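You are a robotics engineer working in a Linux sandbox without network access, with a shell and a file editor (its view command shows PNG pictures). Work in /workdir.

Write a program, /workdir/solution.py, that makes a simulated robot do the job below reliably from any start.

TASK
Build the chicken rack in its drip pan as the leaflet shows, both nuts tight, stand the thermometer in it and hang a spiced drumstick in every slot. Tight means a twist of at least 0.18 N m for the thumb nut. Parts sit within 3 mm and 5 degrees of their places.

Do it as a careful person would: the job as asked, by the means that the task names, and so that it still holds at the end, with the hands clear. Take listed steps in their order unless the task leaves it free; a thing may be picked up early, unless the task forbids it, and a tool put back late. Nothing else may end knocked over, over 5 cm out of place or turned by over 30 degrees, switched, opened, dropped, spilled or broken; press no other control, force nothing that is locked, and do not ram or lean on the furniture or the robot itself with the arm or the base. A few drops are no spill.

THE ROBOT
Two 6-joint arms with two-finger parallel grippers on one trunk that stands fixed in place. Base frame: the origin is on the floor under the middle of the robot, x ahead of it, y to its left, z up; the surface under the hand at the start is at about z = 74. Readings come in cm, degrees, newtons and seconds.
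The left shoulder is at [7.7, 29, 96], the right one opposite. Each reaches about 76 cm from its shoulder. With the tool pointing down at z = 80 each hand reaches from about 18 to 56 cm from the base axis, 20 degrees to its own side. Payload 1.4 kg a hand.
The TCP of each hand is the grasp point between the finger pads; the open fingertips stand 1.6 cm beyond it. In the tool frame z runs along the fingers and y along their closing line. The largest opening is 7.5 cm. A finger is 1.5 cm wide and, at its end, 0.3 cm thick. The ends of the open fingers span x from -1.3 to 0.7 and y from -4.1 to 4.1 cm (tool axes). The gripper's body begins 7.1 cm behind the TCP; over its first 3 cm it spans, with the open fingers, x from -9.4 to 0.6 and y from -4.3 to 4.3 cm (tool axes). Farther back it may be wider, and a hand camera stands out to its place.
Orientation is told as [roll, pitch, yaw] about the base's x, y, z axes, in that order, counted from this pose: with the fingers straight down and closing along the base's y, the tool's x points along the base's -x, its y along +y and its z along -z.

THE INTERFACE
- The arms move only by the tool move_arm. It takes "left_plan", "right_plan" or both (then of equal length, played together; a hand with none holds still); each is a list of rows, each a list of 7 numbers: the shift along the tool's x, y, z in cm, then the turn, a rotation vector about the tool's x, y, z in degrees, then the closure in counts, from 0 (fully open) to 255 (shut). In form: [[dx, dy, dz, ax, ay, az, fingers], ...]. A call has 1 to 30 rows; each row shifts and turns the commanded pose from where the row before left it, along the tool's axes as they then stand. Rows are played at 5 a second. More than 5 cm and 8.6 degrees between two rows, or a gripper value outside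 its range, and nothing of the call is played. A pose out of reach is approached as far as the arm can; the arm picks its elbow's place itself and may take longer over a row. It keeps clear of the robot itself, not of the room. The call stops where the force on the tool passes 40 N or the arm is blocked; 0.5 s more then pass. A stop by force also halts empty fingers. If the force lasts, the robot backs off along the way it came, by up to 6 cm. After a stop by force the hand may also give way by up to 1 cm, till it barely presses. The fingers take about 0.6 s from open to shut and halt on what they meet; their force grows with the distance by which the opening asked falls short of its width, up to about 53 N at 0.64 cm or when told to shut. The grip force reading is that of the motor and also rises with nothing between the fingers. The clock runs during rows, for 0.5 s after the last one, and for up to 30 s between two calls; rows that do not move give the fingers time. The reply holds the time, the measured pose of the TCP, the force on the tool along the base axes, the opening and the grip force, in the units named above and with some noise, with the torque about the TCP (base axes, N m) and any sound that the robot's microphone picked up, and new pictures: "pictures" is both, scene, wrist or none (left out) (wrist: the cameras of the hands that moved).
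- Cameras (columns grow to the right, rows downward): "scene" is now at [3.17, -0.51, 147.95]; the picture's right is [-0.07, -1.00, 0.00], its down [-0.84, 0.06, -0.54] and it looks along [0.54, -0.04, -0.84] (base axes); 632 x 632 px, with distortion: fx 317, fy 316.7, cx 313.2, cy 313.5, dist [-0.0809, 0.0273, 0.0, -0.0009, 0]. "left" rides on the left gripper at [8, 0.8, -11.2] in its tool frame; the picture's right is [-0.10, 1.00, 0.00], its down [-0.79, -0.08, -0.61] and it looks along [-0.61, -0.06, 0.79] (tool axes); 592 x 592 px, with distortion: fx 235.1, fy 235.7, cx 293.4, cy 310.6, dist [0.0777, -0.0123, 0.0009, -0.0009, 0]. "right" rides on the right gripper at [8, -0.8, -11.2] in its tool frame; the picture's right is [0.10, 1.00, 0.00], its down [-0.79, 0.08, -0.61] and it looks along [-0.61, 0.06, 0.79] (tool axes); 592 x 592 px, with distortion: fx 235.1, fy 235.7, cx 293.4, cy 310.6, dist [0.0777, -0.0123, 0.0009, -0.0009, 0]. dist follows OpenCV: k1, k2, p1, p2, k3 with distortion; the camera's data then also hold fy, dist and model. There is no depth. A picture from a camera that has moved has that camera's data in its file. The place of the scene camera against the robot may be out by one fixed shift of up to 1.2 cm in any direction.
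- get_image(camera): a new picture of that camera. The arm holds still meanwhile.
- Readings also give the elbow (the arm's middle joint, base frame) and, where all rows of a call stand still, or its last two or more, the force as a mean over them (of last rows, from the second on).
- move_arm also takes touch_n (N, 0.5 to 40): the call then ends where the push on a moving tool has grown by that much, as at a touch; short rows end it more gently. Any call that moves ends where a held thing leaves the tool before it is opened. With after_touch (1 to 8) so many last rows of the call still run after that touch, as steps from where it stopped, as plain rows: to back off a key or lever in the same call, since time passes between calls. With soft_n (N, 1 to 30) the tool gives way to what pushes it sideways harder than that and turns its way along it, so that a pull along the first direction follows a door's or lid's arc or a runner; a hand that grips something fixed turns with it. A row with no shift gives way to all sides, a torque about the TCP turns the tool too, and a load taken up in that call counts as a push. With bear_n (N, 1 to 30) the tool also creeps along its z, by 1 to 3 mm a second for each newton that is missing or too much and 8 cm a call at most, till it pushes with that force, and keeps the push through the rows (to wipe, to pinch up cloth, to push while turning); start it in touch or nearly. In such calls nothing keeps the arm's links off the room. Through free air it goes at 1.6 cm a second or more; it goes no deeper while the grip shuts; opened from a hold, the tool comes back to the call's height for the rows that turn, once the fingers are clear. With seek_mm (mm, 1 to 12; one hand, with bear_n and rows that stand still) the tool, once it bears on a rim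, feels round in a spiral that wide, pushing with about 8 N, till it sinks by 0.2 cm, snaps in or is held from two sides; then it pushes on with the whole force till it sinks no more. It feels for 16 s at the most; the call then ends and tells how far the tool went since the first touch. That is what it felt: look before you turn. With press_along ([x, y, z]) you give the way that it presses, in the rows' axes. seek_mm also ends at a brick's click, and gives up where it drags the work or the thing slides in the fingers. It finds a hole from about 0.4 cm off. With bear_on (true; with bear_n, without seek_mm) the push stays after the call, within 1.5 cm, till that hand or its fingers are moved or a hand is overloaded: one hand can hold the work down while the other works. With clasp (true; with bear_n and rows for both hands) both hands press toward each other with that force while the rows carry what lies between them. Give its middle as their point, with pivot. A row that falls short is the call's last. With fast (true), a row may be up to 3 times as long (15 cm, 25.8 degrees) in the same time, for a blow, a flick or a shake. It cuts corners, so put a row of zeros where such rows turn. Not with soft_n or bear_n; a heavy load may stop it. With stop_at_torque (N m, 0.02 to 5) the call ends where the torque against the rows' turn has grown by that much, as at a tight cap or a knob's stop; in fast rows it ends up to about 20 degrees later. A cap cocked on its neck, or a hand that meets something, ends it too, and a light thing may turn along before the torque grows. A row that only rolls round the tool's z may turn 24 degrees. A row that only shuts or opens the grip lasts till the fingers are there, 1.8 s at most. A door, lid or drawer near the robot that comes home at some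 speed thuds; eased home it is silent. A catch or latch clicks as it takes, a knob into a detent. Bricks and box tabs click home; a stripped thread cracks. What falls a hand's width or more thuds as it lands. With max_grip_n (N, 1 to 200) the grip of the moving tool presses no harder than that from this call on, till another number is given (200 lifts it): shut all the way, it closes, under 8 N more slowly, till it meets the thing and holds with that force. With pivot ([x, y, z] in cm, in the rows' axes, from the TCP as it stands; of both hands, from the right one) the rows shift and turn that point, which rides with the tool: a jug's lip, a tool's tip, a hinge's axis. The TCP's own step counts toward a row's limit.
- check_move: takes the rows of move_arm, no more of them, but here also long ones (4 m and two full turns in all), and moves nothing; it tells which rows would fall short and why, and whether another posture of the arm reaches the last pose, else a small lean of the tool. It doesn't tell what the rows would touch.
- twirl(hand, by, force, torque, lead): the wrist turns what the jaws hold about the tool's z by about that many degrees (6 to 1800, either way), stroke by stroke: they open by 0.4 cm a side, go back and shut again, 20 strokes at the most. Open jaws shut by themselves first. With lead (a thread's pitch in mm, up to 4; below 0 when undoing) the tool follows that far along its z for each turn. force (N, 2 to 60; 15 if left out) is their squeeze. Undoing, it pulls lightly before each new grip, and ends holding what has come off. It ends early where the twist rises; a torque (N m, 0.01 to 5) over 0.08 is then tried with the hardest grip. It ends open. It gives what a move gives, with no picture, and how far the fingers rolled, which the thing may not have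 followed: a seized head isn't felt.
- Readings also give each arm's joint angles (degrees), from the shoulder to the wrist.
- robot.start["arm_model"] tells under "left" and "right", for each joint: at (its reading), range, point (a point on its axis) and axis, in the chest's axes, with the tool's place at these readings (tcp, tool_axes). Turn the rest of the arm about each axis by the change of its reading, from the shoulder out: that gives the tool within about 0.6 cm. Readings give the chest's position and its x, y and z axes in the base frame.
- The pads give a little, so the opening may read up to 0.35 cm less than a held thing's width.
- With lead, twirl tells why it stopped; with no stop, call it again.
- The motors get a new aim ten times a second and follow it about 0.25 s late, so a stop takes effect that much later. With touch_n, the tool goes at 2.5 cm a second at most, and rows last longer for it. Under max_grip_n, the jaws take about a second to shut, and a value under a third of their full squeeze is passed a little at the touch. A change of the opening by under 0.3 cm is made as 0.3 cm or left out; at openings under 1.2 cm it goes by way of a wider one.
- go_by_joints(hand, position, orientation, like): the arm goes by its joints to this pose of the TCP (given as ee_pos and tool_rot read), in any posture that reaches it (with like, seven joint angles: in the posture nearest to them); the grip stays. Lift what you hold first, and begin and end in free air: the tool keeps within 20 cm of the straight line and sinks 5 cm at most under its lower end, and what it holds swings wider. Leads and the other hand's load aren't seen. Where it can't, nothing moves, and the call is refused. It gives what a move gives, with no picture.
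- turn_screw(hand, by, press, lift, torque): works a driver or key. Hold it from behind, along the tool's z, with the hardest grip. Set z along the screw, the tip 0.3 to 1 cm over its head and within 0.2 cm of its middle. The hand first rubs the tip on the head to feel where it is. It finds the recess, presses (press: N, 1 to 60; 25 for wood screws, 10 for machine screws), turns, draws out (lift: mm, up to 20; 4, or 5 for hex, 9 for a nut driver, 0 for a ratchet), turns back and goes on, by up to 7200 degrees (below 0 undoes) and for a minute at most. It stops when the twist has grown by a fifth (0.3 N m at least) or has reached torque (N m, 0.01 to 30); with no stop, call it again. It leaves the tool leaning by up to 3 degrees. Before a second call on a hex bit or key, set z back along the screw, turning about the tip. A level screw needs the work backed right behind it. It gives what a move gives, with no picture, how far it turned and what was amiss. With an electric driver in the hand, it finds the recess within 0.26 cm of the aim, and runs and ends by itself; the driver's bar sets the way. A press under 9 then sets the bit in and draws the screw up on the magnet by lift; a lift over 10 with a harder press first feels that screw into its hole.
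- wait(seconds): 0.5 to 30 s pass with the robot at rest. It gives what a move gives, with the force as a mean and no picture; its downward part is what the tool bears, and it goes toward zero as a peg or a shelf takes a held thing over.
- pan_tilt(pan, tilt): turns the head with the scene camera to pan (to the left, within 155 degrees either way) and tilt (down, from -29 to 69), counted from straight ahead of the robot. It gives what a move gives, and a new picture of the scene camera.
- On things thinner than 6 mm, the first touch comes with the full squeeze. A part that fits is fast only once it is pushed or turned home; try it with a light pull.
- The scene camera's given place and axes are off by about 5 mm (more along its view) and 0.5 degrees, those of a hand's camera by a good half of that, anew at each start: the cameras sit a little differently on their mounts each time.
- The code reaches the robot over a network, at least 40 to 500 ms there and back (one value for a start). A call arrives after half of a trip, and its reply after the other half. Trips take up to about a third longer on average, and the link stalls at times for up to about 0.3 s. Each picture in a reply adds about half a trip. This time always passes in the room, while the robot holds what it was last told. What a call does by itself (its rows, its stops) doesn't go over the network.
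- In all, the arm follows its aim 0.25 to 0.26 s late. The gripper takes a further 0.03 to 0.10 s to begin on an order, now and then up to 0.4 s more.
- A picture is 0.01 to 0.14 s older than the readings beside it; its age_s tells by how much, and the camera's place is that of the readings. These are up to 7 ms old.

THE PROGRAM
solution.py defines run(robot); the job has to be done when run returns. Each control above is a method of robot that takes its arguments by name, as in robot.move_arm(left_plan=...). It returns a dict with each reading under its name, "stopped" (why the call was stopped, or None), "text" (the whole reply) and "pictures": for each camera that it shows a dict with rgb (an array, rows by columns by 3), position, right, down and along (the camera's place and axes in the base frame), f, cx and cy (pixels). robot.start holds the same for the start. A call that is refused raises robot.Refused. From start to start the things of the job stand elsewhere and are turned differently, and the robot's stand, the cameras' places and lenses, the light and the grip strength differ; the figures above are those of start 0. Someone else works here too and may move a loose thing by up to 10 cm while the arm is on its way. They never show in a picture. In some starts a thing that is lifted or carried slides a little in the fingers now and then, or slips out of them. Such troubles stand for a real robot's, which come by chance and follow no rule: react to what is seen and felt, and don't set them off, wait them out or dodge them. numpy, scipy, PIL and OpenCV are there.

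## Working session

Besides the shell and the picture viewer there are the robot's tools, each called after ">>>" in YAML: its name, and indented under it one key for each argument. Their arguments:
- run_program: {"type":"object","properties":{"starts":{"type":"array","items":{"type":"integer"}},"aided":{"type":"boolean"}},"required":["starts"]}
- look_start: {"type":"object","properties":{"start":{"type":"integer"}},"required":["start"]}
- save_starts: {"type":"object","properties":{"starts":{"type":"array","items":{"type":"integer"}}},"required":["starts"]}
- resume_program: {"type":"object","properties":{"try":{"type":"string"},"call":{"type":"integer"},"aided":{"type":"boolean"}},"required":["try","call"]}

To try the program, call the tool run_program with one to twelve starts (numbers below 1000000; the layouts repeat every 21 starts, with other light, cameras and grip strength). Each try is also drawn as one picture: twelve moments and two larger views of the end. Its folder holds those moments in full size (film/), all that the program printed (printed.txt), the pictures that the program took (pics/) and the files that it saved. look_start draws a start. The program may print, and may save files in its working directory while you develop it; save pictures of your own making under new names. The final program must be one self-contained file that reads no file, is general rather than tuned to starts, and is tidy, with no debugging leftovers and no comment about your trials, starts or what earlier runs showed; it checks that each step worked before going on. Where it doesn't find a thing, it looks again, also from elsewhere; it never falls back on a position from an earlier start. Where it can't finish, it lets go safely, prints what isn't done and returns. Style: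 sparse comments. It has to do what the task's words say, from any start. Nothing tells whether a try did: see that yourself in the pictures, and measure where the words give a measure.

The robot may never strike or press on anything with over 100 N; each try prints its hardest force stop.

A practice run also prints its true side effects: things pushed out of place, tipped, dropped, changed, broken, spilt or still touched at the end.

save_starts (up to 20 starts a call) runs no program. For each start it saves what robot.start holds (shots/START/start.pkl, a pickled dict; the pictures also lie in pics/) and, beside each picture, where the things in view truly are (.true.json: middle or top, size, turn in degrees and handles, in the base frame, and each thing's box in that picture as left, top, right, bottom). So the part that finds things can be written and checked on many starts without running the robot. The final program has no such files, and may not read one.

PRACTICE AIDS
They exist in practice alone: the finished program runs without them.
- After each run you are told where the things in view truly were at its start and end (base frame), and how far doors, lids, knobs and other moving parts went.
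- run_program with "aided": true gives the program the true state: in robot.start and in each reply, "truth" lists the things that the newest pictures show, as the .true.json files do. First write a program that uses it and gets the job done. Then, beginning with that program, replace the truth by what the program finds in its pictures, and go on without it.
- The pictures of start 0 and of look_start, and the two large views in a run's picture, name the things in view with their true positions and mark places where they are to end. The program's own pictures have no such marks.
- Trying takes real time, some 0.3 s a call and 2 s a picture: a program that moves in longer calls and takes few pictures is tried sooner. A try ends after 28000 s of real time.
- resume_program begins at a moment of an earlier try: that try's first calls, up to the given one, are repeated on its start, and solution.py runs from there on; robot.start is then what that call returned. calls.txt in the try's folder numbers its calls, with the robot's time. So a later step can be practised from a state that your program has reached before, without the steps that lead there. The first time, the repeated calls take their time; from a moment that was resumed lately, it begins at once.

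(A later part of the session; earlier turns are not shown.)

```bash
cd /workdir; ls; wc src/*; cat mk.sh; cat ed.py
```

```text
ed.py
mk.sh
old
pics
runs
shots
solution.py
src
start0
v
x
    92    292   2031 src/a_geom.py
   144    910   6636 src/b_shape.py
   173    978   6208 src/c_parts.py
   117    863   5188 src/d_arm.py
   115    831   6120 src/e_vision.py
   458   2611  21230 src/f_world.py
   173   1154   9605 src/g_find.py
   256   1657  13043 src/h_motion.py
   116    940   6329 src/i_grasp.py
   151    840   7345 src/j_look.py
   217   1110  10278 src/k_carry.py
   393   2301  19971 src/l_job.py
  2405  14487 113984 total
#!/bin/bash
# mk.sh [extra files]: builds solution.py from src/[a-z]_*.py plus optional experiment files
cd /workdir; cat src/[a-z]_*.py "$@" > solution.py; python -c "import ast;ast.parse(open('/workdir/solution.py').read())"
def _p(p):
    import glob
    return glob.glob('/workdir/src/%s_*.py'%p)[0] if len(p)==1 else p
def sub(p,a,b,new):
    p=_p(p); s=open(p).read(); i=s.index(a); j=s.index(b,i+1) if b else len(s); open(p,'w').write(s[:i]+new+s[j:])
def rep(p,a,b,n=1):
    p=_p(p); s=open(p).read(); assert s.count(a)==n or (n==0 and a in s),(a,s.count(a)); open(p,'w').write(s.replace(a,b))
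```

```bash
cd /workdir; cat src/h_motion* src/i_grasp*
```

```text
# ---------------------------------------------------------------- moving

# By how many degrees a joint trails its aim: friction, its growth with the load, sag, and ripples of both.
DRAG = np.array([[0.4, 0.5, 0.45, 0.5, 0.62, 0.53], [0, 0.14, 0.13, 0.06, 0.19, 0], [0, -0.03, -0.03, -0.01, -0.09, 0],
                 [0] * 6, [0] * 6])
DRAG_SD = np.outer([0.1, 0.03, 0.02, 0.12, 0.14], [0.8, 1, 1.3, 1.2, 1, 1])
RUN_UP = 0.7
STIFFNESS = np.radians([80, 80, 80, 10, 10, 10])
LEVER = np.radians([45, 45, 35, 24, 18, 10])
MARGIN = 3.0
SWAY = 1.0


class Trouble(Exception):
    """A step did not work and has to be tried afresh."""


def eased(n):
    return 0.5 - 0.5 * np.cos(np.linspace(0, math.pi, n + 1)[1:])


class Arm:
    """Moves one arm between true poses, allowing for its errors and for the friction of its soft joints."""

    def __init__(self, robot, world, hand):
        self.robot, self.world, self.hand = robot, world, hand
        self.other = HANDS[hand == 'left']
        self.aim = world.told[hand]
        self.adrift = False
        self.closure = 0
        self.drag, self.drag_doubt = np.r_[DRAG.ravel(), 0], np.diag(np.r_[DRAG_SD.ravel(), 0] ** 2)
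        self.reply = robot.start

    @property
    def q(self):
        return self.world.joints(self.hand)

    @property
    def tool(self):
        return self.world.pose(self.hand)

    @property
    def load(self):
        return self.world.held(self.hand)

    @property
    def width(self):
        return self.world.width[self.hand]

    @property
    def force(self):
        return np.array(self.reply[self.hand + '_force'])

    def solve(self, T):
        return inverse(self.hand, inv(self.world.base(self.hand)) @ T)

    def balls(self, hand, postures, own):
        T, points, axes = chain(hand, np.asarray(postures))
        centres = np.concatenate([arm_balls(hand, points, axes),
                                  own[:, :3] @ T[:, :3, :3].transpose(0, 2, 1) + T[:, None, :3, 3]], 1)
        return apply(self.world.base(hand), centres.reshape(-1, 3)), np.tile(np.r_[ARM_RADII, own[:, 3]], len(T))

    def clearance(self, postures, width=None, skip=(), load=None, apart=1.5, enough=MARGIN + 1):
        """The least room about the arm and its load at each posture."""
        own = gripper_shape(round(self.width if width is None else width, 1)).balls
        if load:
            own = np.r_[own, np.c_[apply(load.local, load.shape.balls[:, :3]), load.shape.balls[:, 3]]]
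        P, r = self.balls(self.hand, postures, own)
        room = STAND.distance(P, r + enough)
        room.reshape(len(postures), -1)[:, :3] = ARM_RADII[:3] + enough
        for t in self.world.things:
            if t.known and t not in skip and t.parent != self.hand:
                room = t.shape.distance(apply(inv(self.world.pose(t)), P), room)
        if apart:
            Q, s = self.balls(self.other, [self.world.joints(self.other)], gripper_shape(OPEN).balls[::2])
            room = np.minimum(room, (cdist(P, Q) - s - apart).min(1))
        return (room - r).reshape(len(postures), -1).min(1)

    def route(self, goal):
        """Postures that lead to the goal by straight moves of the joints, clear of everything."""
        ends, rng = np.array([self.q, goal]), self.world.rng
        room, ups, care = self.clearance(ends, load=self.load), forward(self.hand, ends)[:, 2, :3], 1.0

        def free(a, b):
            Q = np.linspace(a, b, 2 + int(norm((b - a) * LEVER) / 1.5))
            if self.load and cdist(forward(self.hand, Q)[:, 2, :3], ups).sum(1).max() > norm(ups[0] - ups[1]) + SWAY / care:
                return False
            away = np.linalg.norm((Q[:, None] - ends) * LEVER, axis=2)
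            need = (np.minimum(0.7 * room, room - 0.1) + 0.12 * care * away).min(1)
            return (self.clearance(Q, load=self.load) >= np.minimum(need, MARGIN * care)).all()

        def nearest(tree, q):
            return min(tree, key=lambda branch: norm((branch[-1] - q) * LEVER))

        if free(*ends):
            return [goal]
        trees = [[[ends[0]]], [[goal]]]
        for i in range(2500):
            mine, other, care = trees[i % 2], trees[1 - i % 2], 1 / (1 + i / 1200)
            aim = ends[0] + rng.random() * (goal - ends[0]) + rng.normal([0, -15, -5, 0, 0, 0], 8 + i % 121 / 4)
            branch = nearest(mine, aim)
            step = np.clip(aim, *LIMITS.T) - branch[-1]
            q = branch[-1] + step * min(1, rng.choice([5, 12, 30]) / (norm(step * LEVER) + 1e-6))
            if free(branch[-1], q):
                mine.append(branch + [q])
                rest = nearest(other, q)
                if free(q, rest[-1]):
                    path, short = (mine[-1] + rest[::-1])[::-1 if i % 2 else 1], []
                    while len(path) > 1:
                        path = path[next(k for k in range(len(path) - 1, 0, -1) if k == 1 or free(path[0], path[k])):]
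                        short.append(path[0])
                    return short
        raise Trouble('no free way for the %s arm' % self.hand)

    def call(self, control, **arguments):
        try:
            self.reply = getattr(self.robot, control)(**arguments)
        except self.robot.Refused as refusal:
            raise Trouble(str(refusal)) from None
        self.world.read(self.reply)
        return self.reply['stopped'] or ('out of reach' in self.reply['text'] and 'out of reach')

    def rebase(self):
        """After a stop the commanded pose is not known, so it is set anew to the pose as read."""
        position, orientation, joints = (self.reply[self.hand + key] for key in ('_ee_pos', '_tool_rot', '_joint angles'))
        aim = tool_pose(self.reply, self.hand)
        with contextlib.suppress(Trouble):
            self.adrift = self.call('go_by_joints', hand=self.hand, position=position, orientation=orientation, like=joints)
            self.aim = aim

    def play(self, aims, rest=0, **options):
        if self.adrift and aims:
            self.rebase()
        rows, before = [], self.aim
        for T in aims:
            step, before = twist_of(inv(before) @ T), T
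            n = max(1, math.ceil(max(norm(step[:3]) / 4.9, norm(step[3:]) / 8.5) / (3 if options.get('fast') else 1)))
            rows += [np.r_[turn(-step[3:] * k / n) @ step[:3], step[3:]] / n for k in range(n)]
        rows += [np.zeros(6)] * rest
        for k in range(0, len(rows), 30):
            plan = [[*map(float, row), self.closure] for row in rows[k:k + 30]]
            stopped = self.call('move_arm', **{self.hand + '_plan': plan}, **options)
            if stopped:
                self.aim, self.adrift = tool_pose(self.reply, self.hand), True
                raise Trouble(stopped)
            self.aim = functools.reduce(np.matmul, map(twist, rows[k:k + 30]), self.aim)

    def lead(self, q, side):
        """How the lead of the aim over each joint, as it slides to that side, depends on the drag."""
        burden = self.world.burden(self.hand, q) / STIFFNESS
        own = weight_torque(self.hand, q) / STIFFNESS
        terms = side, side * abs(own + self.drag[-1] * burden), own, side, np.ones(6)
        return np.c_[np.hstack([np.diag(term) for term in terms]), -burden]

    def expect(self, mass):
        self.drag_doubt[-1] = self.drag_doubt[:, -1] = 0
        self.drag[-1], self.drag_doubt[-1, -1] = mass, (0.4 * mass) ** 2

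    def learn(self, moved, run):
        """Updates the drag after a free move; run is how far each joint went since it last turned round."""
        keep = np.r_[np.ones(18), np.tile(np.exp(-abs(moved) / 8 - abs(moved).max() / 30 - 0.1 * (run != 0)), 2), 1]
        self.drag *= keep
        P = self.drag_doubt * np.outer(keep, keep) + np.diag((1 - keep ** 2) * np.r_[DRAG_SD.ravel(), 0] ** 2)
        slid = (abs(run) > 0.9 * RUN_UP) & (self.q[2] > 30)
        H = self.lead(self.world.q[self.hand], np.sign(run))[slid]
        trail = (inverse(self.hand, self.aim) - inverse(self.hand, self.world.told[self.hand]))[slid]
        K = P @ H.T @ np.linalg.inv(H @ P @ H.T + 0.1 ** 2 * np.eye(len(H)))
        self.drag += K @ np.clip(trail - H @ self.drag, -0.9, 0.9)
        self.drag_doubt = P - K @ H @ P

    def follow(self, path, rest=1, push=None, point=(0, 0, 0), **options):
        """Leads the joints through true postures, one for each row; a push, even of nought, means that it may touch."""
        world, hand = self.world, self.hand
        start, before, slack = world.q[hand], self.q, world.side[hand]
        frame = world.told[hand] @ inv(forward(hand, start))
        side, run, aims = np.zeros(6), np.zeros(6), []
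        for true, force in zip(path, np.zeros((len(path), 3)) + (0 if push is None else push)):
            step, before = true - before, true
            run = np.where(run * step < 0, 0, run) + step
            side, slack = np.clip(side + step / 0.08, -1, 1), np.clip(slack + step / 0.05, -1, 1)
            q = true - world.joint_error(hand, true, slack)
            aim = q + self.lead(q, side) @ self.drag + force_torque(hand, q, force, point) / STIFFNESS
            aims.append(frame @ forward(hand, np.clip(aim, LIMITS[:, 0] - 2.5, LIMITS[:, 1] + 2.5)))
        self.play(aims, rest, **options)
        self.learn(world.q[hand] - start, run * (push is None))

    def travel(self, goal):
        start = self.q
        for q in self.route(goal):
            rows = max(abs(q - start).max() / 4.5, norm((q - start) * LEVER) / 2.8)
            stops = np.linspace(start, q, 2 + int(rows / 22))
            for a, b in zip(stops, stops[1:]):
                self.follow([a + t * (b - a) for t in eased(3 + int(rows / (len(stops) - 1)))], 0)
            start = q

    def glide(self, goal, pace=0.7, push=None, point=(0, 0, 0)):
        """A slow straight move of the tool."""
        A, B = self.tool @ pose(point), goal @ pose(point)
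        way = gap(A, B)
        steps = eased(3 + int(max(norm(way[:3]), norm(way[3:]) / 6) / pace))
        path = self.solve(np.array([between(A, B, t) @ inv(pose(point)) for t in steps]))
        if spare(path).min() < -5:
            raise Trouble('that is beyond the reach of the %s arm' % self.hand)
        self.follow(path, 1, push, point)

    def rates(self, point):
        return jacobian(self.hand, self.q, apply(forward(self.hand, self.q), point))

    def settle(self, goal, point, within, along=Z, tries=5):
        """Corrects by as few joints as will do, until a point of the tool lies on the given line through its goal."""
        scale = np.eye(6)
        scale[:2, 2] = -along[:2] / along[2]
        scale /= np.array(within)[:, None]
        first = abs(scale @ gap(self.tool, goal, point)).max()
        for k in range(tries):
            miss, J = scale @ gap(self.tool, goal, point), scale @ self.rates(point)
            if abs(miss).max() < 1 + 0.1 * k:
                break
            steps = [np.linalg.solve(J.T @ J + np.diag(reluctance), J.T @ miss)
                     for reluctance in itertools.product((0.1, 1e9), repeat=6)]
            scatter = 0.1 * np.linalg.norm(J, axis=0) * [1, 1.6, 2, 1.2, 1, 1] + 0.15
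            self.nudge(min(steps, key=lambda s: norm(np.r_[miss - J @ s, scatter[abs(s) > 1e-3], 0.2 * s])))
        return first

    def nudge(self, step):
        """A joint sticks in a short step, so it takes a run-up from the side from which it came last."""
        goal = self.q + step * min(1, 4 / (abs(step).max() + 1e-9))
        short = (abs(step) > 1e-3) & (abs(step) < RUN_UP)
        start = np.where(short, goal - np.copysign(RUN_UP + 0.5 * abs(step), self.world.side[self.hand]), self.q)
        self.follow([start] * (2 if short.any() else 0) + [start + t * (goal - start) for t in eased(3)])

    def dip(self, depth, point):
        """Lowers a point of the tool by the shoulder alone, so that no other joint slips."""
        step = -depth / self.rates(point)[2, 1] * np.eye(6)[1]
        self.follow([self.q + t * step for t in eased(4)], 1, 0 * Z)

    def stir(self, goal, point, size, force, swing=0):
        """Bears down lightly on a point of the tool and leads it round a growing spiral, turning to and fro."""
        give = 0.573 * (self.rates(point)[2] ** 2 / STIFFNESS).sum()
        t = np.linspace(0.1, 1, 27)
        u = t[:, None] * (Rz(1080 * t + self.world.rng.uniform(0, 360)) @ X)
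        u = np.r_[u, [0.3 * u[-1], 0 * Z]]
        push = force * np.cross(Z, u) * np.sign(size) - min(1.3 + 0.3 / give, 6) * Z
        turns = Rz(swing * np.sin(np.linspace(0, 2 * math.pi, len(u))))
        path = [pose(apply(goal, point) + v * size, R @ goal[:3, :3]) @ inv(pose(point)) for v, R in zip(u, turns)]
        self.follow(self.solve(np.array(path)), 1, push, point)

    def press(self, force, point=PAD):
        """Holds the posture and gives that force; with none, nothing springs when the fingers open."""
        self.follow([self.q], 0, force, point)

    def jaws(self, width, force=200):
        self.closure = int(np.clip(round(255 * (1 - width / OPEN)), 0, 255))
        self.play([], 1, max_grip_n=force)


# ---------------------------------------------------------------- choosing grips

BACK = 4.5
Grip = collections.namedtuple('Grip', 'pose width cost')
Reach = collections.namedtuple('Reach', 'cost spin away opening')


def fan(point, closing, width, depths, cost):
    """Grips on one point from all sides; a depth says how far beyond the TCP that point lies."""
    first = -X if closing[2] else -Z
    for a in range(0, 360, 8):
        z = turn(a * closing) @ first
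        for y in (closing, -closing) if point[0] or point[1] else (closing,):
            for k, depth in enumerate(depths):
                yield Grip(pose(np.array(point) - depth * z, np.c_[np.cross(y, z), y, z]), width, cost + 0.4 * k)


GRIPS = {kind: [grip for line in lines for grip in fan(*line)] for kind, lines in {
    'pan': [((15.75, 0, 1.5), X, 0.3, [1.1], 0)] + [((x, 7.75, 1.5), Y, 0.3, [1.1], 1) for x in (-9, 0, 9)],
    'upright': [((0, 0, 14.6), Y, 4.0, [0.5], 0.5), ((0, 0, 14.6), X, 2.2, [0.5], 0.5), ((0, 0, 11.5), Y, 2.2, [0.5], 0),
                ((0, 0, 11.5), X, 1.0, [0.5], 0), ((0, 0, 6), Y, 2.2, [0.7], 0)],
    'brace': [((x, 0, 0.1), Y, 1.2, [1.1, 1.3], x / 3) for x in (0, 3, 6, 9)],
    'rail': [((x, 0, 1.2), Y, 0.8, [0.9, 1.2], x / 2 - 1.5) for x in (3, 5.5, 8)] + [((0, 0, 1.4), Y, 2.0, [0.8, 1.1], 1)],
    'nut': [((0, 0, 1.2), Y, 2.85, [0.8, 1.1], 0)],
    'thermometer': [((0, 0, 3.55), Y, 3.6, [0.8], 0), ((1.1, 0, 3.55), Z, 1.2, [1.1], 2)]
    + [((0, 0, z), Y, 0.34, [1.0], 2 - z / 3) for z in (1.5, -1, -3)],
    'drumstick': [((0, 0, KNOB), Y, 2.25, [0.8], 0), ((0, 0, SHANK), Y, 1.25, [0.9], 2)],
}.items()}


def spins(kind, T):
    """The turns that leave a thing looking the same."""
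    if kind in ROUND:
        level = heading(T[2, :2])
        return [pose(R=Rz(level + a)) for a in range(0, 360, 12)]
    return [pose(R=Rz(a) @ Rx(b)) for a in (0, 180) for b in ((0, 90, 180, 270) if kind == 'brace' else (0,))]


def strain(q):
    """A cost for postures near the joints' ends, where nothing is left for corrections."""
    return 3 * (np.maximum(1 - spare(q) / [10, 10, 20, 10, 25, 15], 0) ** 2).sum(-1)


def reaches(arm, thing, way, slack, grips):
    """For each of the grips with which the arm can lead the thing along a way and let go, how best to do it."""
    if not grips:
        return {}
    T, carried = way[-1], np.array(way[:-1]) @ inv(way[-1])
    names, grips, turns = list(grips), list(grips.values()), np.array(spins(thing.kind, T))
    which = np.array(list(itertools.product(range(len(grips)), range(len(turns)))))
    tools = T @ turns[which[:, 1]] @ np.array([g.pose for g in grips])[which[:, 0]]
    keep = np.flatnonzero(tools[:, 2, 2] < 0.2)
    keep = np.repeat(keep[spare(arm.solve(tools[keep])).min(1) > 0], 3)
    which, tools = which[keep], tools[keep]
    back, across = -tools[:, :3, 2], tools[:, :3, 1]
    share = np.resize([0.5, 0, 1], len(keep))[:, None]
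    away = unit((1 - share) * back + share * unit(Z - across[:, 2:] * across + 0.1 * back))
    stations = np.repeat(tools[:, None], 3 + len(carried), 1)
    stations[:, :3, :3, 3] += away[:, None] * [[0], [BACK / 2], [BACK]]
    stations[:, 3:] = carried @ stations[:, 3:]
    Q = arm.solve(stations)
    widths, best = np.array([g.width for g in grips])[which[:, 0]], {}
    for width in np.unique(widths):
        rows = np.flatnonzero((widths == width) & (spare(Q).min((1, 2)) > 0))
        balls, room = gripper_shape(round(width + slack, 1)).balls, np.full(len(rows), 2.5)
        for k in range(Q.shape[1]):
            if len(rows):
                free = arm.clearance(Q[rows, k], width + slack, [thing], apart=0, enough=2.5) - 0.6 * (k == 2)
                if k < 3:
                    M = inv(T) @ stations[rows, k]
                    P = balls[:, :3] @ M[:, :3, :3].transpose(0, 2, 1) + M[:, None, :3, 3]
                    own = thing.shape.distance(P.reshape(-1, 3), np.tile(balls[:, 3] + 1, len(rows)))
                    own = (own.reshape(len(rows), -1) - balls[:, 3]).min(1)
                    free = np.minimum(free, np.maximum(own, 5 * own - 2.2))
                room = np.minimum(room, free)
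                rows, room = rows[room > 0.5], room[room > 0.5]
        costs = strain(Q[rows]).max(1, initial=0) + 0.8 / room + 4 * across[rows, 2] ** 2 + 0.5 * (1 - back[rows, 2])
        for row, cost in zip(rows, costs):
            i, k = which[row]
            if names[i] not in best or cost < best[names[i]].cost - 0.02:
                best[names[i]] = Reach(cost, turns[k], away[row], width + slack)
    return best


def sweep(arm, nut, centre, grip):
    """The widest range of headings, high to low, through which the arm can turn a nut with that grip."""
    headings = np.arange(0, 360, 4)
    Q = arm.solve(np.array([pose(centre, R) for R in Rz(headings)]) @ grip)
    free = (spare(Q) > [3, 3, 7, 3, 12, 5]).all(1)
    if free.any():
        free[free] = arm.clearance(Q[free], 4.2, [nut], apart=0, enough=1) > 0.45
    runs = [(np.roll(free, -i).argmin() - 1, i) for i in range(len(free))]
    steps, i = max(runs)
    return headings[i] + 4 * steps, headings[i]


def room_for(world, thing, T):
    """The least room between a thing in that pose and what else stands on the ground."""
    P, r = apply(T, thing.shape.balls[:, :3]), thing.shape.balls[:, 3]
    below = ('table', 'board') if (P[:, 2] - r).min() > TABLE + 0.6 else ('table',)
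    others = [t for t in world.things if t.known and thing not in (t, t.parent) and t.kind not in below]
    return min((t.shape.distance(apply(inv(world.pose(t)), P), r + 5) - r).min() for t in others)


def resting_places(world, thing, rests):
    """Free places on the table, or for food on a board, in random order."""
    rng, balls = world.rng, thing.shape.balls
    for k in range(9000):
        T = pose((rng.uniform(23, 58), rng.uniform(-55, 50), TABLE), Rz(rng.uniform(0, 360))) @ rests[k % len(rests)]
        P = apply(T, balls[:, :3])
        feet = (P[P[:, 2] - balls[:, 3] < TABLE + 0.4, None] + 1.3 * circle(6)).reshape(-1, 3)
        height = BOARD if thing.kind == 'drumstick' and k < 7000 else 0
        if on_table(world, np.r_[P, feet], 3).all() and (ground(world, feet) == TABLE + height).all():
            if room_for(world, thing, shifted(T, height * Z)) > 2.2:
                yield shifted(T, height * Z)
```

```bash
cd /workdir; cat src/j_look* src/k_carry*
```

```text
# ---------------------------------------------------------------- looking

PARK = np.array([-50, -10, 100, 70, 90, 0.0])
SEEN = 0.45
LIKELY = {'table': 0.1, 'block': 0.25, 'nut': 0.4, 'thermometer': 0.5}
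APART = {'board': 20, 'nut': 2.5, 'drumstick': 3}


class Observer:
    def __init__(self, robot):
        self.robot = robot
        self.world = World(robot.start)
        self.arms = {h: Arm(robot, self.world, h) for h in HANDS}
        self.pan = self.world.one('pan')
        self.views = collections.deque(maxlen=5)

    def picture(self, camera):
        self.views.append(self.world.view(camera, self.robot.get_image(camera=camera)['pictures'][camera]))
        return self.views[-1]

    def look(self, cameras, *things):
        return self.world.follow([self.picture(camera) for camera in cameras], things)

    def confirm(self, cameras, *things):
        for _ in range(2):
            seen = self.look(cameras, *things)
            missing = [t for t in things if seen.get(t, 1) < SEEN]
            if not missing:
                return
        for t in missing:
            t.lost = True
        raise Trouble('the %s is not where it was' % missing[0].kind)

    def park(self, arm):
        if norm((arm.q - PARK) * LEVER) > 5:
            arm.travel(PARK)

    def free_arm(self, point):
        return min(self.arms.values(), key=lambda arm: norm(point - shoulder(arm.hand)) + 99 * bool(arm.load))

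    def face(self, arm, points, near, far, lowest=35, unlike=None):
        """Brings a hand's camera to where it sees the points, if possible not along a given direction."""
        world, rng, n = self.world, self.world.rng, 6000
        points = np.reshape(points, (-1, 3))
        A = Rz(rng.uniform(0, 360, n)) @ Ry(rng.uniform(90 + lowest, 175, n)) @ Rz(rng.uniform(0, 360, n))
        distance, aside = rng.uniform(near, far, n), rng.uniform(-25, 25, n)
        eyes = points.mean(0) - distance[:, None] * A[:, :, 2]
        T = np.tile(np.eye(4), (n, 1, 1))
        T[:, :3, :3] = A @ Rx(aside) @ Ry(rng.uniform(5, 25, n))
        T[:, :3, 3] = eyes - T[:, :3, :3] @ world.mount[arm.hand][:3, 3]
        Q = arm.solve(T)
        cost = 2 * distance / near + strain(Q) + np.linalg.norm((Q - arm.q) * LEVER, axis=1) / 60 + abs(aside) / 80
        if unlike is not None:
            cost += 2.5 * (A[:, :, 2] @ unit(unlike)) ** 2
        best = [i for i in np.argsort(cost) if spare(Q[i]).min() > 2][:400]
        options = []
        for i in np.array(best)[arm.clearance(Q[best], load=arm.load, apart=4.5) > 2.5][:90] if best else ():
            there = copy.copy(world)
            there.q = {**world.q, arm.hand: Q[i] - world.joint_error(arm.hand, Q[i])}
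            lost = there.hidden(arm.hand, eyes[i], points + 2.2 * unit(eyes[i] - points))
            lost |= there.behind_robot(arm.hand, eyes[i], points)
            seen = apply(inv(T[i] @ world.mount[arm.hand]), points)
            options.append((cost[i] + 8 * (lost | (abs(seen[:, :2]).max(1) > 1.05 * seen[:, 2])).mean(), i))
        if options:
            arm.travel(Q[min(options)[1]])
        elif far < 60:
            self.face(arm, points, near + 5, far + 20, min(lowest, 20), unlike)
        else:
            raise Trouble('there is no place to look from')

    def accept(self, things, found, least):
        """Gives the best poses that were found to things of one kind that are still missing."""
        world, kind = self.world, things[0].kind
        for score, T in found:
            missing = [t for t in things if not t.known]
            apart = [norm(T[:3, 3] - world.pose(t)[:3, 3]) for t in world.all(kind) if t.known]
            if missing and score > least and min(apart, default=99) > APART.get(kind, 4):
                world.put(missing[0], T @ pose(R=Rz(180 * (kind == 'pan' and T[0, 0] < 0))), lying(1.0, 4))

    def scan(self, views, kind, centre=(55, 0), radius=65):
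        things = self.world.all(kind)
        self.accept(things, find(self.world, views, things[0], centre, radius, count=6 + len(things)), LIKELY.get(kind, 0.45))

    def survey(self):
        world, left, right = self.world, *self.arms.values()
        for arm in self.arms.values():
            arm.travel(np.r_[min(arm.q[0], 25), PARK[1:]])
            self.park(arm)
        for t in world.things:
            t.known = False
        view = world.view('scene', self.robot.pan_tilt(pan=-4, tilt=60)['pictures']['scene'])
        for kind in ('leaflet', 'board', 'drumstick', 'pan'):
            self.scan([view], kind, radius=40)
        if not self.pan.known:
            raise Trouble('the pan is not in sight')
        self.scan([view], 'table', self.pan.local[:3, 3] + 14 * X, 13)
        for kind in ('rail', 'brace', 'upright'):
            self.scan([view], kind)
        world.see(view, search=False)
        for x, y in ((20, 42), (25, 30), (18, 0)):
            self.face(left, self.on_top(x, y), 28, 40, 50)
            self.look(['left'])
        self.park(left)
        self.views.append(view)
        for x, y in ((15, -5), (10, -38), (28, -42), (42, -35)):
            self.face(right, self.on_top(x, y), 28, 45, 40)
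            self.look(['right'])
        for kind in ('block', 'thermometer', 'nut'):
            self.scan(self.views, kind)
        world.see(self.views[-1], search=False)

    def on_top(self, x, y):
        """A point over the table, counted from the middle of its near edge."""
        return self.world.one('table').local[:3, 3] + [x - TABLE_HALF[0], y, 2]

    def inspect(self, thing):
        """Looks at a thing closely from two sides; tells whether it is there."""
        world, along = self.world, None
        for _ in range(2):
            middle = apply(world.pose(thing), (thing.shape.low + thing.shape.high) / 2)
            arm = self.free_arm(middle)
            self.face(arm, middle, 18 + 0.5 * thing.shape.extent, 40, 40, along)
            along = middle - world.camera(arm.hand)[0][:3, 3]
            if self.look([arm.hand], thing).get(thing, 0) < SEEN + 0.1:
                return False
        return True

    def seek(self, thing):
        """Looks for a thing about where it was last, and then all over the table."""
        world = self.world
        last = world.pose(thing)[:3, 3] * [1, 1, 0] + (TABLE + 2) * Z if thing.known else self.on_top(20, -40)
        everywhere = sorted((self.on_top(x, y) for x in (12, 36) for y in (-38, -13, 13, 38)), key=lambda p: norm(p - last))
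        places = [(last, 15)] * thing.known + [(p, 21) for p in everywhere]
        thing.known = thing.lost = thing.done = False
        for centre, radius in places:
            arm, along = self.free_arm(centre), None
            if not self.arms[arm.other].load:
                self.park(self.arms[arm.other])
            for _ in range(2):
                self.face(arm, centre, 26, 42, 45, along)
                self.look([arm.hand])
                along = centre - world.camera(arm.hand)[0][:3, 3]
            self.picture('scene')
            for guess in find(world, list(self.views)[-3:], thing, centre, radius, True)[:3]:
                self.accept([thing], [guess], 0.7 * LIKELY.get(thing.kind, 0.45))
                if thing.known and self.inspect(thing):
                    return
                thing.known = False
        raise Trouble('the %s cannot be found' % thing.kind)


# ---------------------------------------------------------------- taking and putting down

LIFT = 3.5
STALK = {'drumstick': SHANK, 'thermometer': -3}
SQUEEZE = {'drumstick': 18, 'thermometer': 30, 'nut': 30, 'pan': 40}
Hop = collections.namedtuple('Hop', 'cost thing arm grip take give way')


def cheapest(hops):
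    return min(hops, key=lambda hop: hop.cost, default=None)


def from_above(T):
    return [shifted(T, LIFT * Z), T]


class Carrier(Observer):
    hop = None

    def options(self, thing, way, slack, keys=None):
        grips = GRIPS[thing.kind]
        return {(arm, i): reach for arm in self.arms.values() for i, reach in reaches(
            arm, thing, way, slack, {i: g for i, g in enumerate(grips) if keys is None or (arm, i) in keys}).items()}

    def pickups(self, thing):
        """The ways to take a thing; the stalk of a far one may be met askew, as the closing fingers turn it."""
        T = self.world.pose(thing)
        found = self.options(thing, from_above(T), 1.6) or self.options(thing, from_above(T), 0.9)
        if thing.kind in STALK and len(found) < 8:
            point = STALK[thing.kind] * Z
            keys = {(arm, i) for arm in self.arms.values() for i, grip in enumerate(GRIPS[thing.kind])
                    if norm(apply(grip.pose, PAD) - point) < 0.5}
            for skew in (15, -15, 30, -30, 45, -45):
                turned = pose(apply(T, point), Rz(skew) @ T[:3, :3]) @ pose(-point)
                for key, reach in self.options(thing, from_above(turned), 1.6 + abs(skew) / 15, keys).items():
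                    reach = reach._replace(cost=reach.cost + abs(skew) / 25, spin=inv(T) @ turned @ reach.spin)
                    found[key] = min(reach, found.get(key, reach), key=lambda r: r.cost)
        return found

    @staticmethod
    def hops(thing, starts, ends, way):
        grips = GRIPS[thing.kind]
        return [Hop(take.cost + ends[arm, i].cost + grips[i].cost, thing, arm, grips[i], take, ends[arm, i], way)
                for (arm, i), take in starts.items() if (arm, i) in ends]

    def detour(self, thing, starts, ends):
        """A hop to a free place; if possible, one from which the next hop reaches the end."""
        T = self.world.pose(thing)
        rests = KINDS[thing.kind][2]
        rests = [rests[0], max(rests, key=lambda rest: rest[2, :3] @ T[2, :3])]
        found, good = [], 0
        for place in itertools.islice(resting_places(self.world, thing, rests), 150 * bool(starts)):
            way = from_above(place)
            onward = cheapest(self.hops(thing, self.options(thing, way, 1.6, ends), ends, way))
            hop = (onward or not found) and cheapest(self.hops(thing, starts, self.options(thing, way, 1.0, starts), way))
            if hop:
                cost = max(hop.cost, onward.cost) + 0.5 * onward.cost if onward else 99
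                found.append(hop._replace(cost=cost + 1 + norm(gap(T, place)[:3]) / 40))
                good += bool(onward)
            if good == 8:
                break
        return found

    def plan(self, things, way):
        """The best first hop toward the end of the way, for any one of the things."""
        ends = self.options(things[0], way, 1.0)
        if not ends:
            raise Trouble('the place of the %s is out of reach' % things[0].kind)
        starts = {t: self.pickups(t) for t in things}
        hops = [hop for t in things for hop in self.hops(t, starts[t], ends, way)]
        for t in sorted(things, key=lambda t: -len(starts[t])):
            if not hops or cheapest(hops).cost > 9:
                hops += self.detour(t, starts[t], ends)
        if not hops:
            raise Trouble('there is no grip on the %s' % things[0].kind)
        return cheapest(hops)

    def replan(self, way):
        """The hop along that way with the grip as it is now, if there is one."""
        hop = self.hop
        give = reaches(hop.arm, hop.thing, way, 1.0, {0: hop.grip._replace(pose=inv(hop.thing.local))}).get(0)
        if give:
            self.world.respin(hop.thing, inv(give.spin))
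            self.hop = hop._replace(give=give, way=way)
        return give

    def aim(self, T):
        return T @ inv(self.hop.thing.local)

    def miss(self, T, tip=(0, 0, 0)):
        return gap(T, self.world.pose(self.hop.thing), tip)

    def take(self, hop):
        world, arm, thing = self.world, hop.arm, hop.thing

        def target(back):
            return shifted(world.pose(thing) @ hop.take.spin @ hop.grip.pose, back * hop.take.away)

        self.park(self.arms[arm.other])
        arm.jaws(hop.take.opening)
        arm.travel(arm.solve(target(BACK)))
        self.confirm([arm.hand], thing)
        arm.glide(target(2.2))
        self.confirm([arm.hand], thing)
        arm.settle(target(2.2), PAD, (0.25, 0.25, 0.4, 2, 2, 2))
        arm.glide(target(0))
        self.confirm([arm.hand], thing)
        arm.settle(target(0), PAD, (0.12, 0.12, 0.12, 1, 1, 1))
        arm.jaws(0, SQUEEZE.get(thing.kind, 200))
        if not -0.55 < arm.width - hop.grip.width < 0.3 + (thing.kind == 'drumstick'):
            thing.lost = True
            arm.jaws(hop.take.opening)
            raise Trouble('the fingers missed the %s' % thing.kind)
        skew = min(angle(hop.take.spin[:3, 2], Z), 50) / 8 * (thing.kind in STALK)
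        world.hand_over(thing, arm.hand)
        world.respin(thing, hop.take.spin @ inv(hop.give.spin))
        world.loosen(thing, np.array([0.04, 0.15, 0.04, 1, 0.5, 1]) * (1 + skew), arm.tool[:3, :3], apply(arm.tool, PAD))
        middle = apply(hop.give.spin @ hop.grip.pose, PAD)
        world.assume(thing, lambda T: apply(T, middle)[1:2], [0.04])
        arm.expect(MASS[thing.kind])
        self.hop = hop

    def let_go(self, parent=None):
        hop, arm = self.hop, self.hop.arm
        arm.press(0 * Z)
        self.world.hand_over(hop.thing, parent)
        self.hop = None
        arm.jaws(max(hop.give.opening, arm.width + 0.9))
        arm.glide(shifted(arm.tool, BACK * hop.give.away))

    def set_down(self):
        world, arm, thing, (above, place) = self.world, self.hop.arm, self.hop.thing, self.hop.way
        arm.travel(arm.solve(self.aim(above)))
        self.look([arm.hand], thing)
        arm.glide(self.aim(shifted(place, 0.4 * Z)))
        arm.dip(self.miss(place)[2] + 0.15, thing.local[:3, 3])
        self.let_go()
        world.put(thing, shifted(place, gap(place, thing.local)[:3] * [1, 1, 0]), lying(0.3, 3))
        self.confirm([arm.hand], thing)

    def discard(self):
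        """Sets down what is in the hand at any free place."""
        thing = self.hop.thing
        here = self.world.pose(thing)
        for rests in (KINDS[thing.kind][2][:1], KINDS[thing.kind][2]):
            places = list(itertools.islice(resting_places(self.world, thing, rests), 150))
            if any(self.replan(from_above(T)) for T in sorted(places, key=lambda T: norm(gap(here, T)[:3]))):
                return self.set_down()
        raise Trouble('there is no place for the %s' % thing.kind)

    def candidates(self, kind, goal):
        """The loose things for a place: one that is in it already, else those on its side of the pan, else all."""
        world = self.world
        loose = [t for t in world.all(kind) if not t.done]
        if not any(t.known for t in loose):
            self.seek(loose[0])
        loose, across = [t for t in loose if t.known], inv(world.pose(self.pan))[1]
        return ([t for t in loose if norm(gap(world.pose(t), goal)[:3]) < 3]
                or [t for t in loose if (across @ goal)[3] * np.sign(across @ world.pose(t))[3] > 2] or loose)

    def bring(self, kind, way):
        """Brings a loose thing of that kind to the start of a way, changing the grip on the table where needed."""
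        for _ in range(5):
            if self.hop and not (self.hop.thing.kind == kind and self.replan(way())):
                self.discard()
            if not self.hop:
                stations = way()
                hop = self.plan(self.candidates(kind, stations[-1]), stations)
                self.take(hop)
                hop.arm.glide(shifted(hop.arm.tool, (LIFT if norm(self.miss(stations[-1])[:3]) > 3 else 1.5) * Z))
                self.confirm([hop.arm.hand], hop.thing)
                if hop.way is not stations:
                    self.set_down()
                    continue
            arm = self.hop.arm
            if norm(self.miss(way()[-2])[:3]) > 2.5:
                arm.travel(arm.solve(self.aim(way()[0])))
            return arm
        raise Trouble('no grip on the %s leads to its place' % kind)

    def withdraw(self, arm):
        """Takes the hand out of a tight spot."""
        if arm.load:
            way = self.hop.way
            distances = [norm(self.miss(T)[:3]) for T in way]
            if min(distances) < 3:
                for T in way[:max(1, np.argmin(distances))][::-1]:
                    arm.glide(self.aim(T), push=0 * Z)
        elif arm.clearance([arm.q])[0] < 1.5:
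            if arm.closure == 255:
                arm.jaws(arm.width + 1.2)
            goals = np.array([shifted(arm.tool, 3 * unit(share * Z - (1 - share) * arm.tool[:3, 2])) for share in (0, 0.5, 1)])
            Q = arm.solve(goals)
            arm.glide(goals[np.argmax(arm.clearance(Q) + np.minimum(spare(Q).min(1), 0))], push=0 * Z)

    def recover(self):
        """After trouble: frees the hands, and finds what has fallen or been moved."""
        world = self.world
        if self.hop:
            arm, thing = self.hop.arm, self.hop.thing
            arm.play([], 2)
            thin = self.hop.grip.width < 0.6
            if arm.width < self.hop.grip.width - 0.6 and arm.width < 0.25 or thing is self.pan or thin and thing.lost:
                world.hand_over(thing, None)
                thing.lost, self.hop = True, None
        for arm in self.arms.values():
            self.withdraw(arm)
        if self.hop and self.hop.thing.lost:
            thing, thing.lost = self.hop.thing, False
            tries = [0.5, 1, 1.5, 2] * 6
            if world.follow([self.picture(self.hop.arm.hand)], [thing], tries).get(thing, 1) < SEEN + 0.1:
                self.discard()
        for thing in world.things:
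            if thing.lost:
                self.seek(thing)
```

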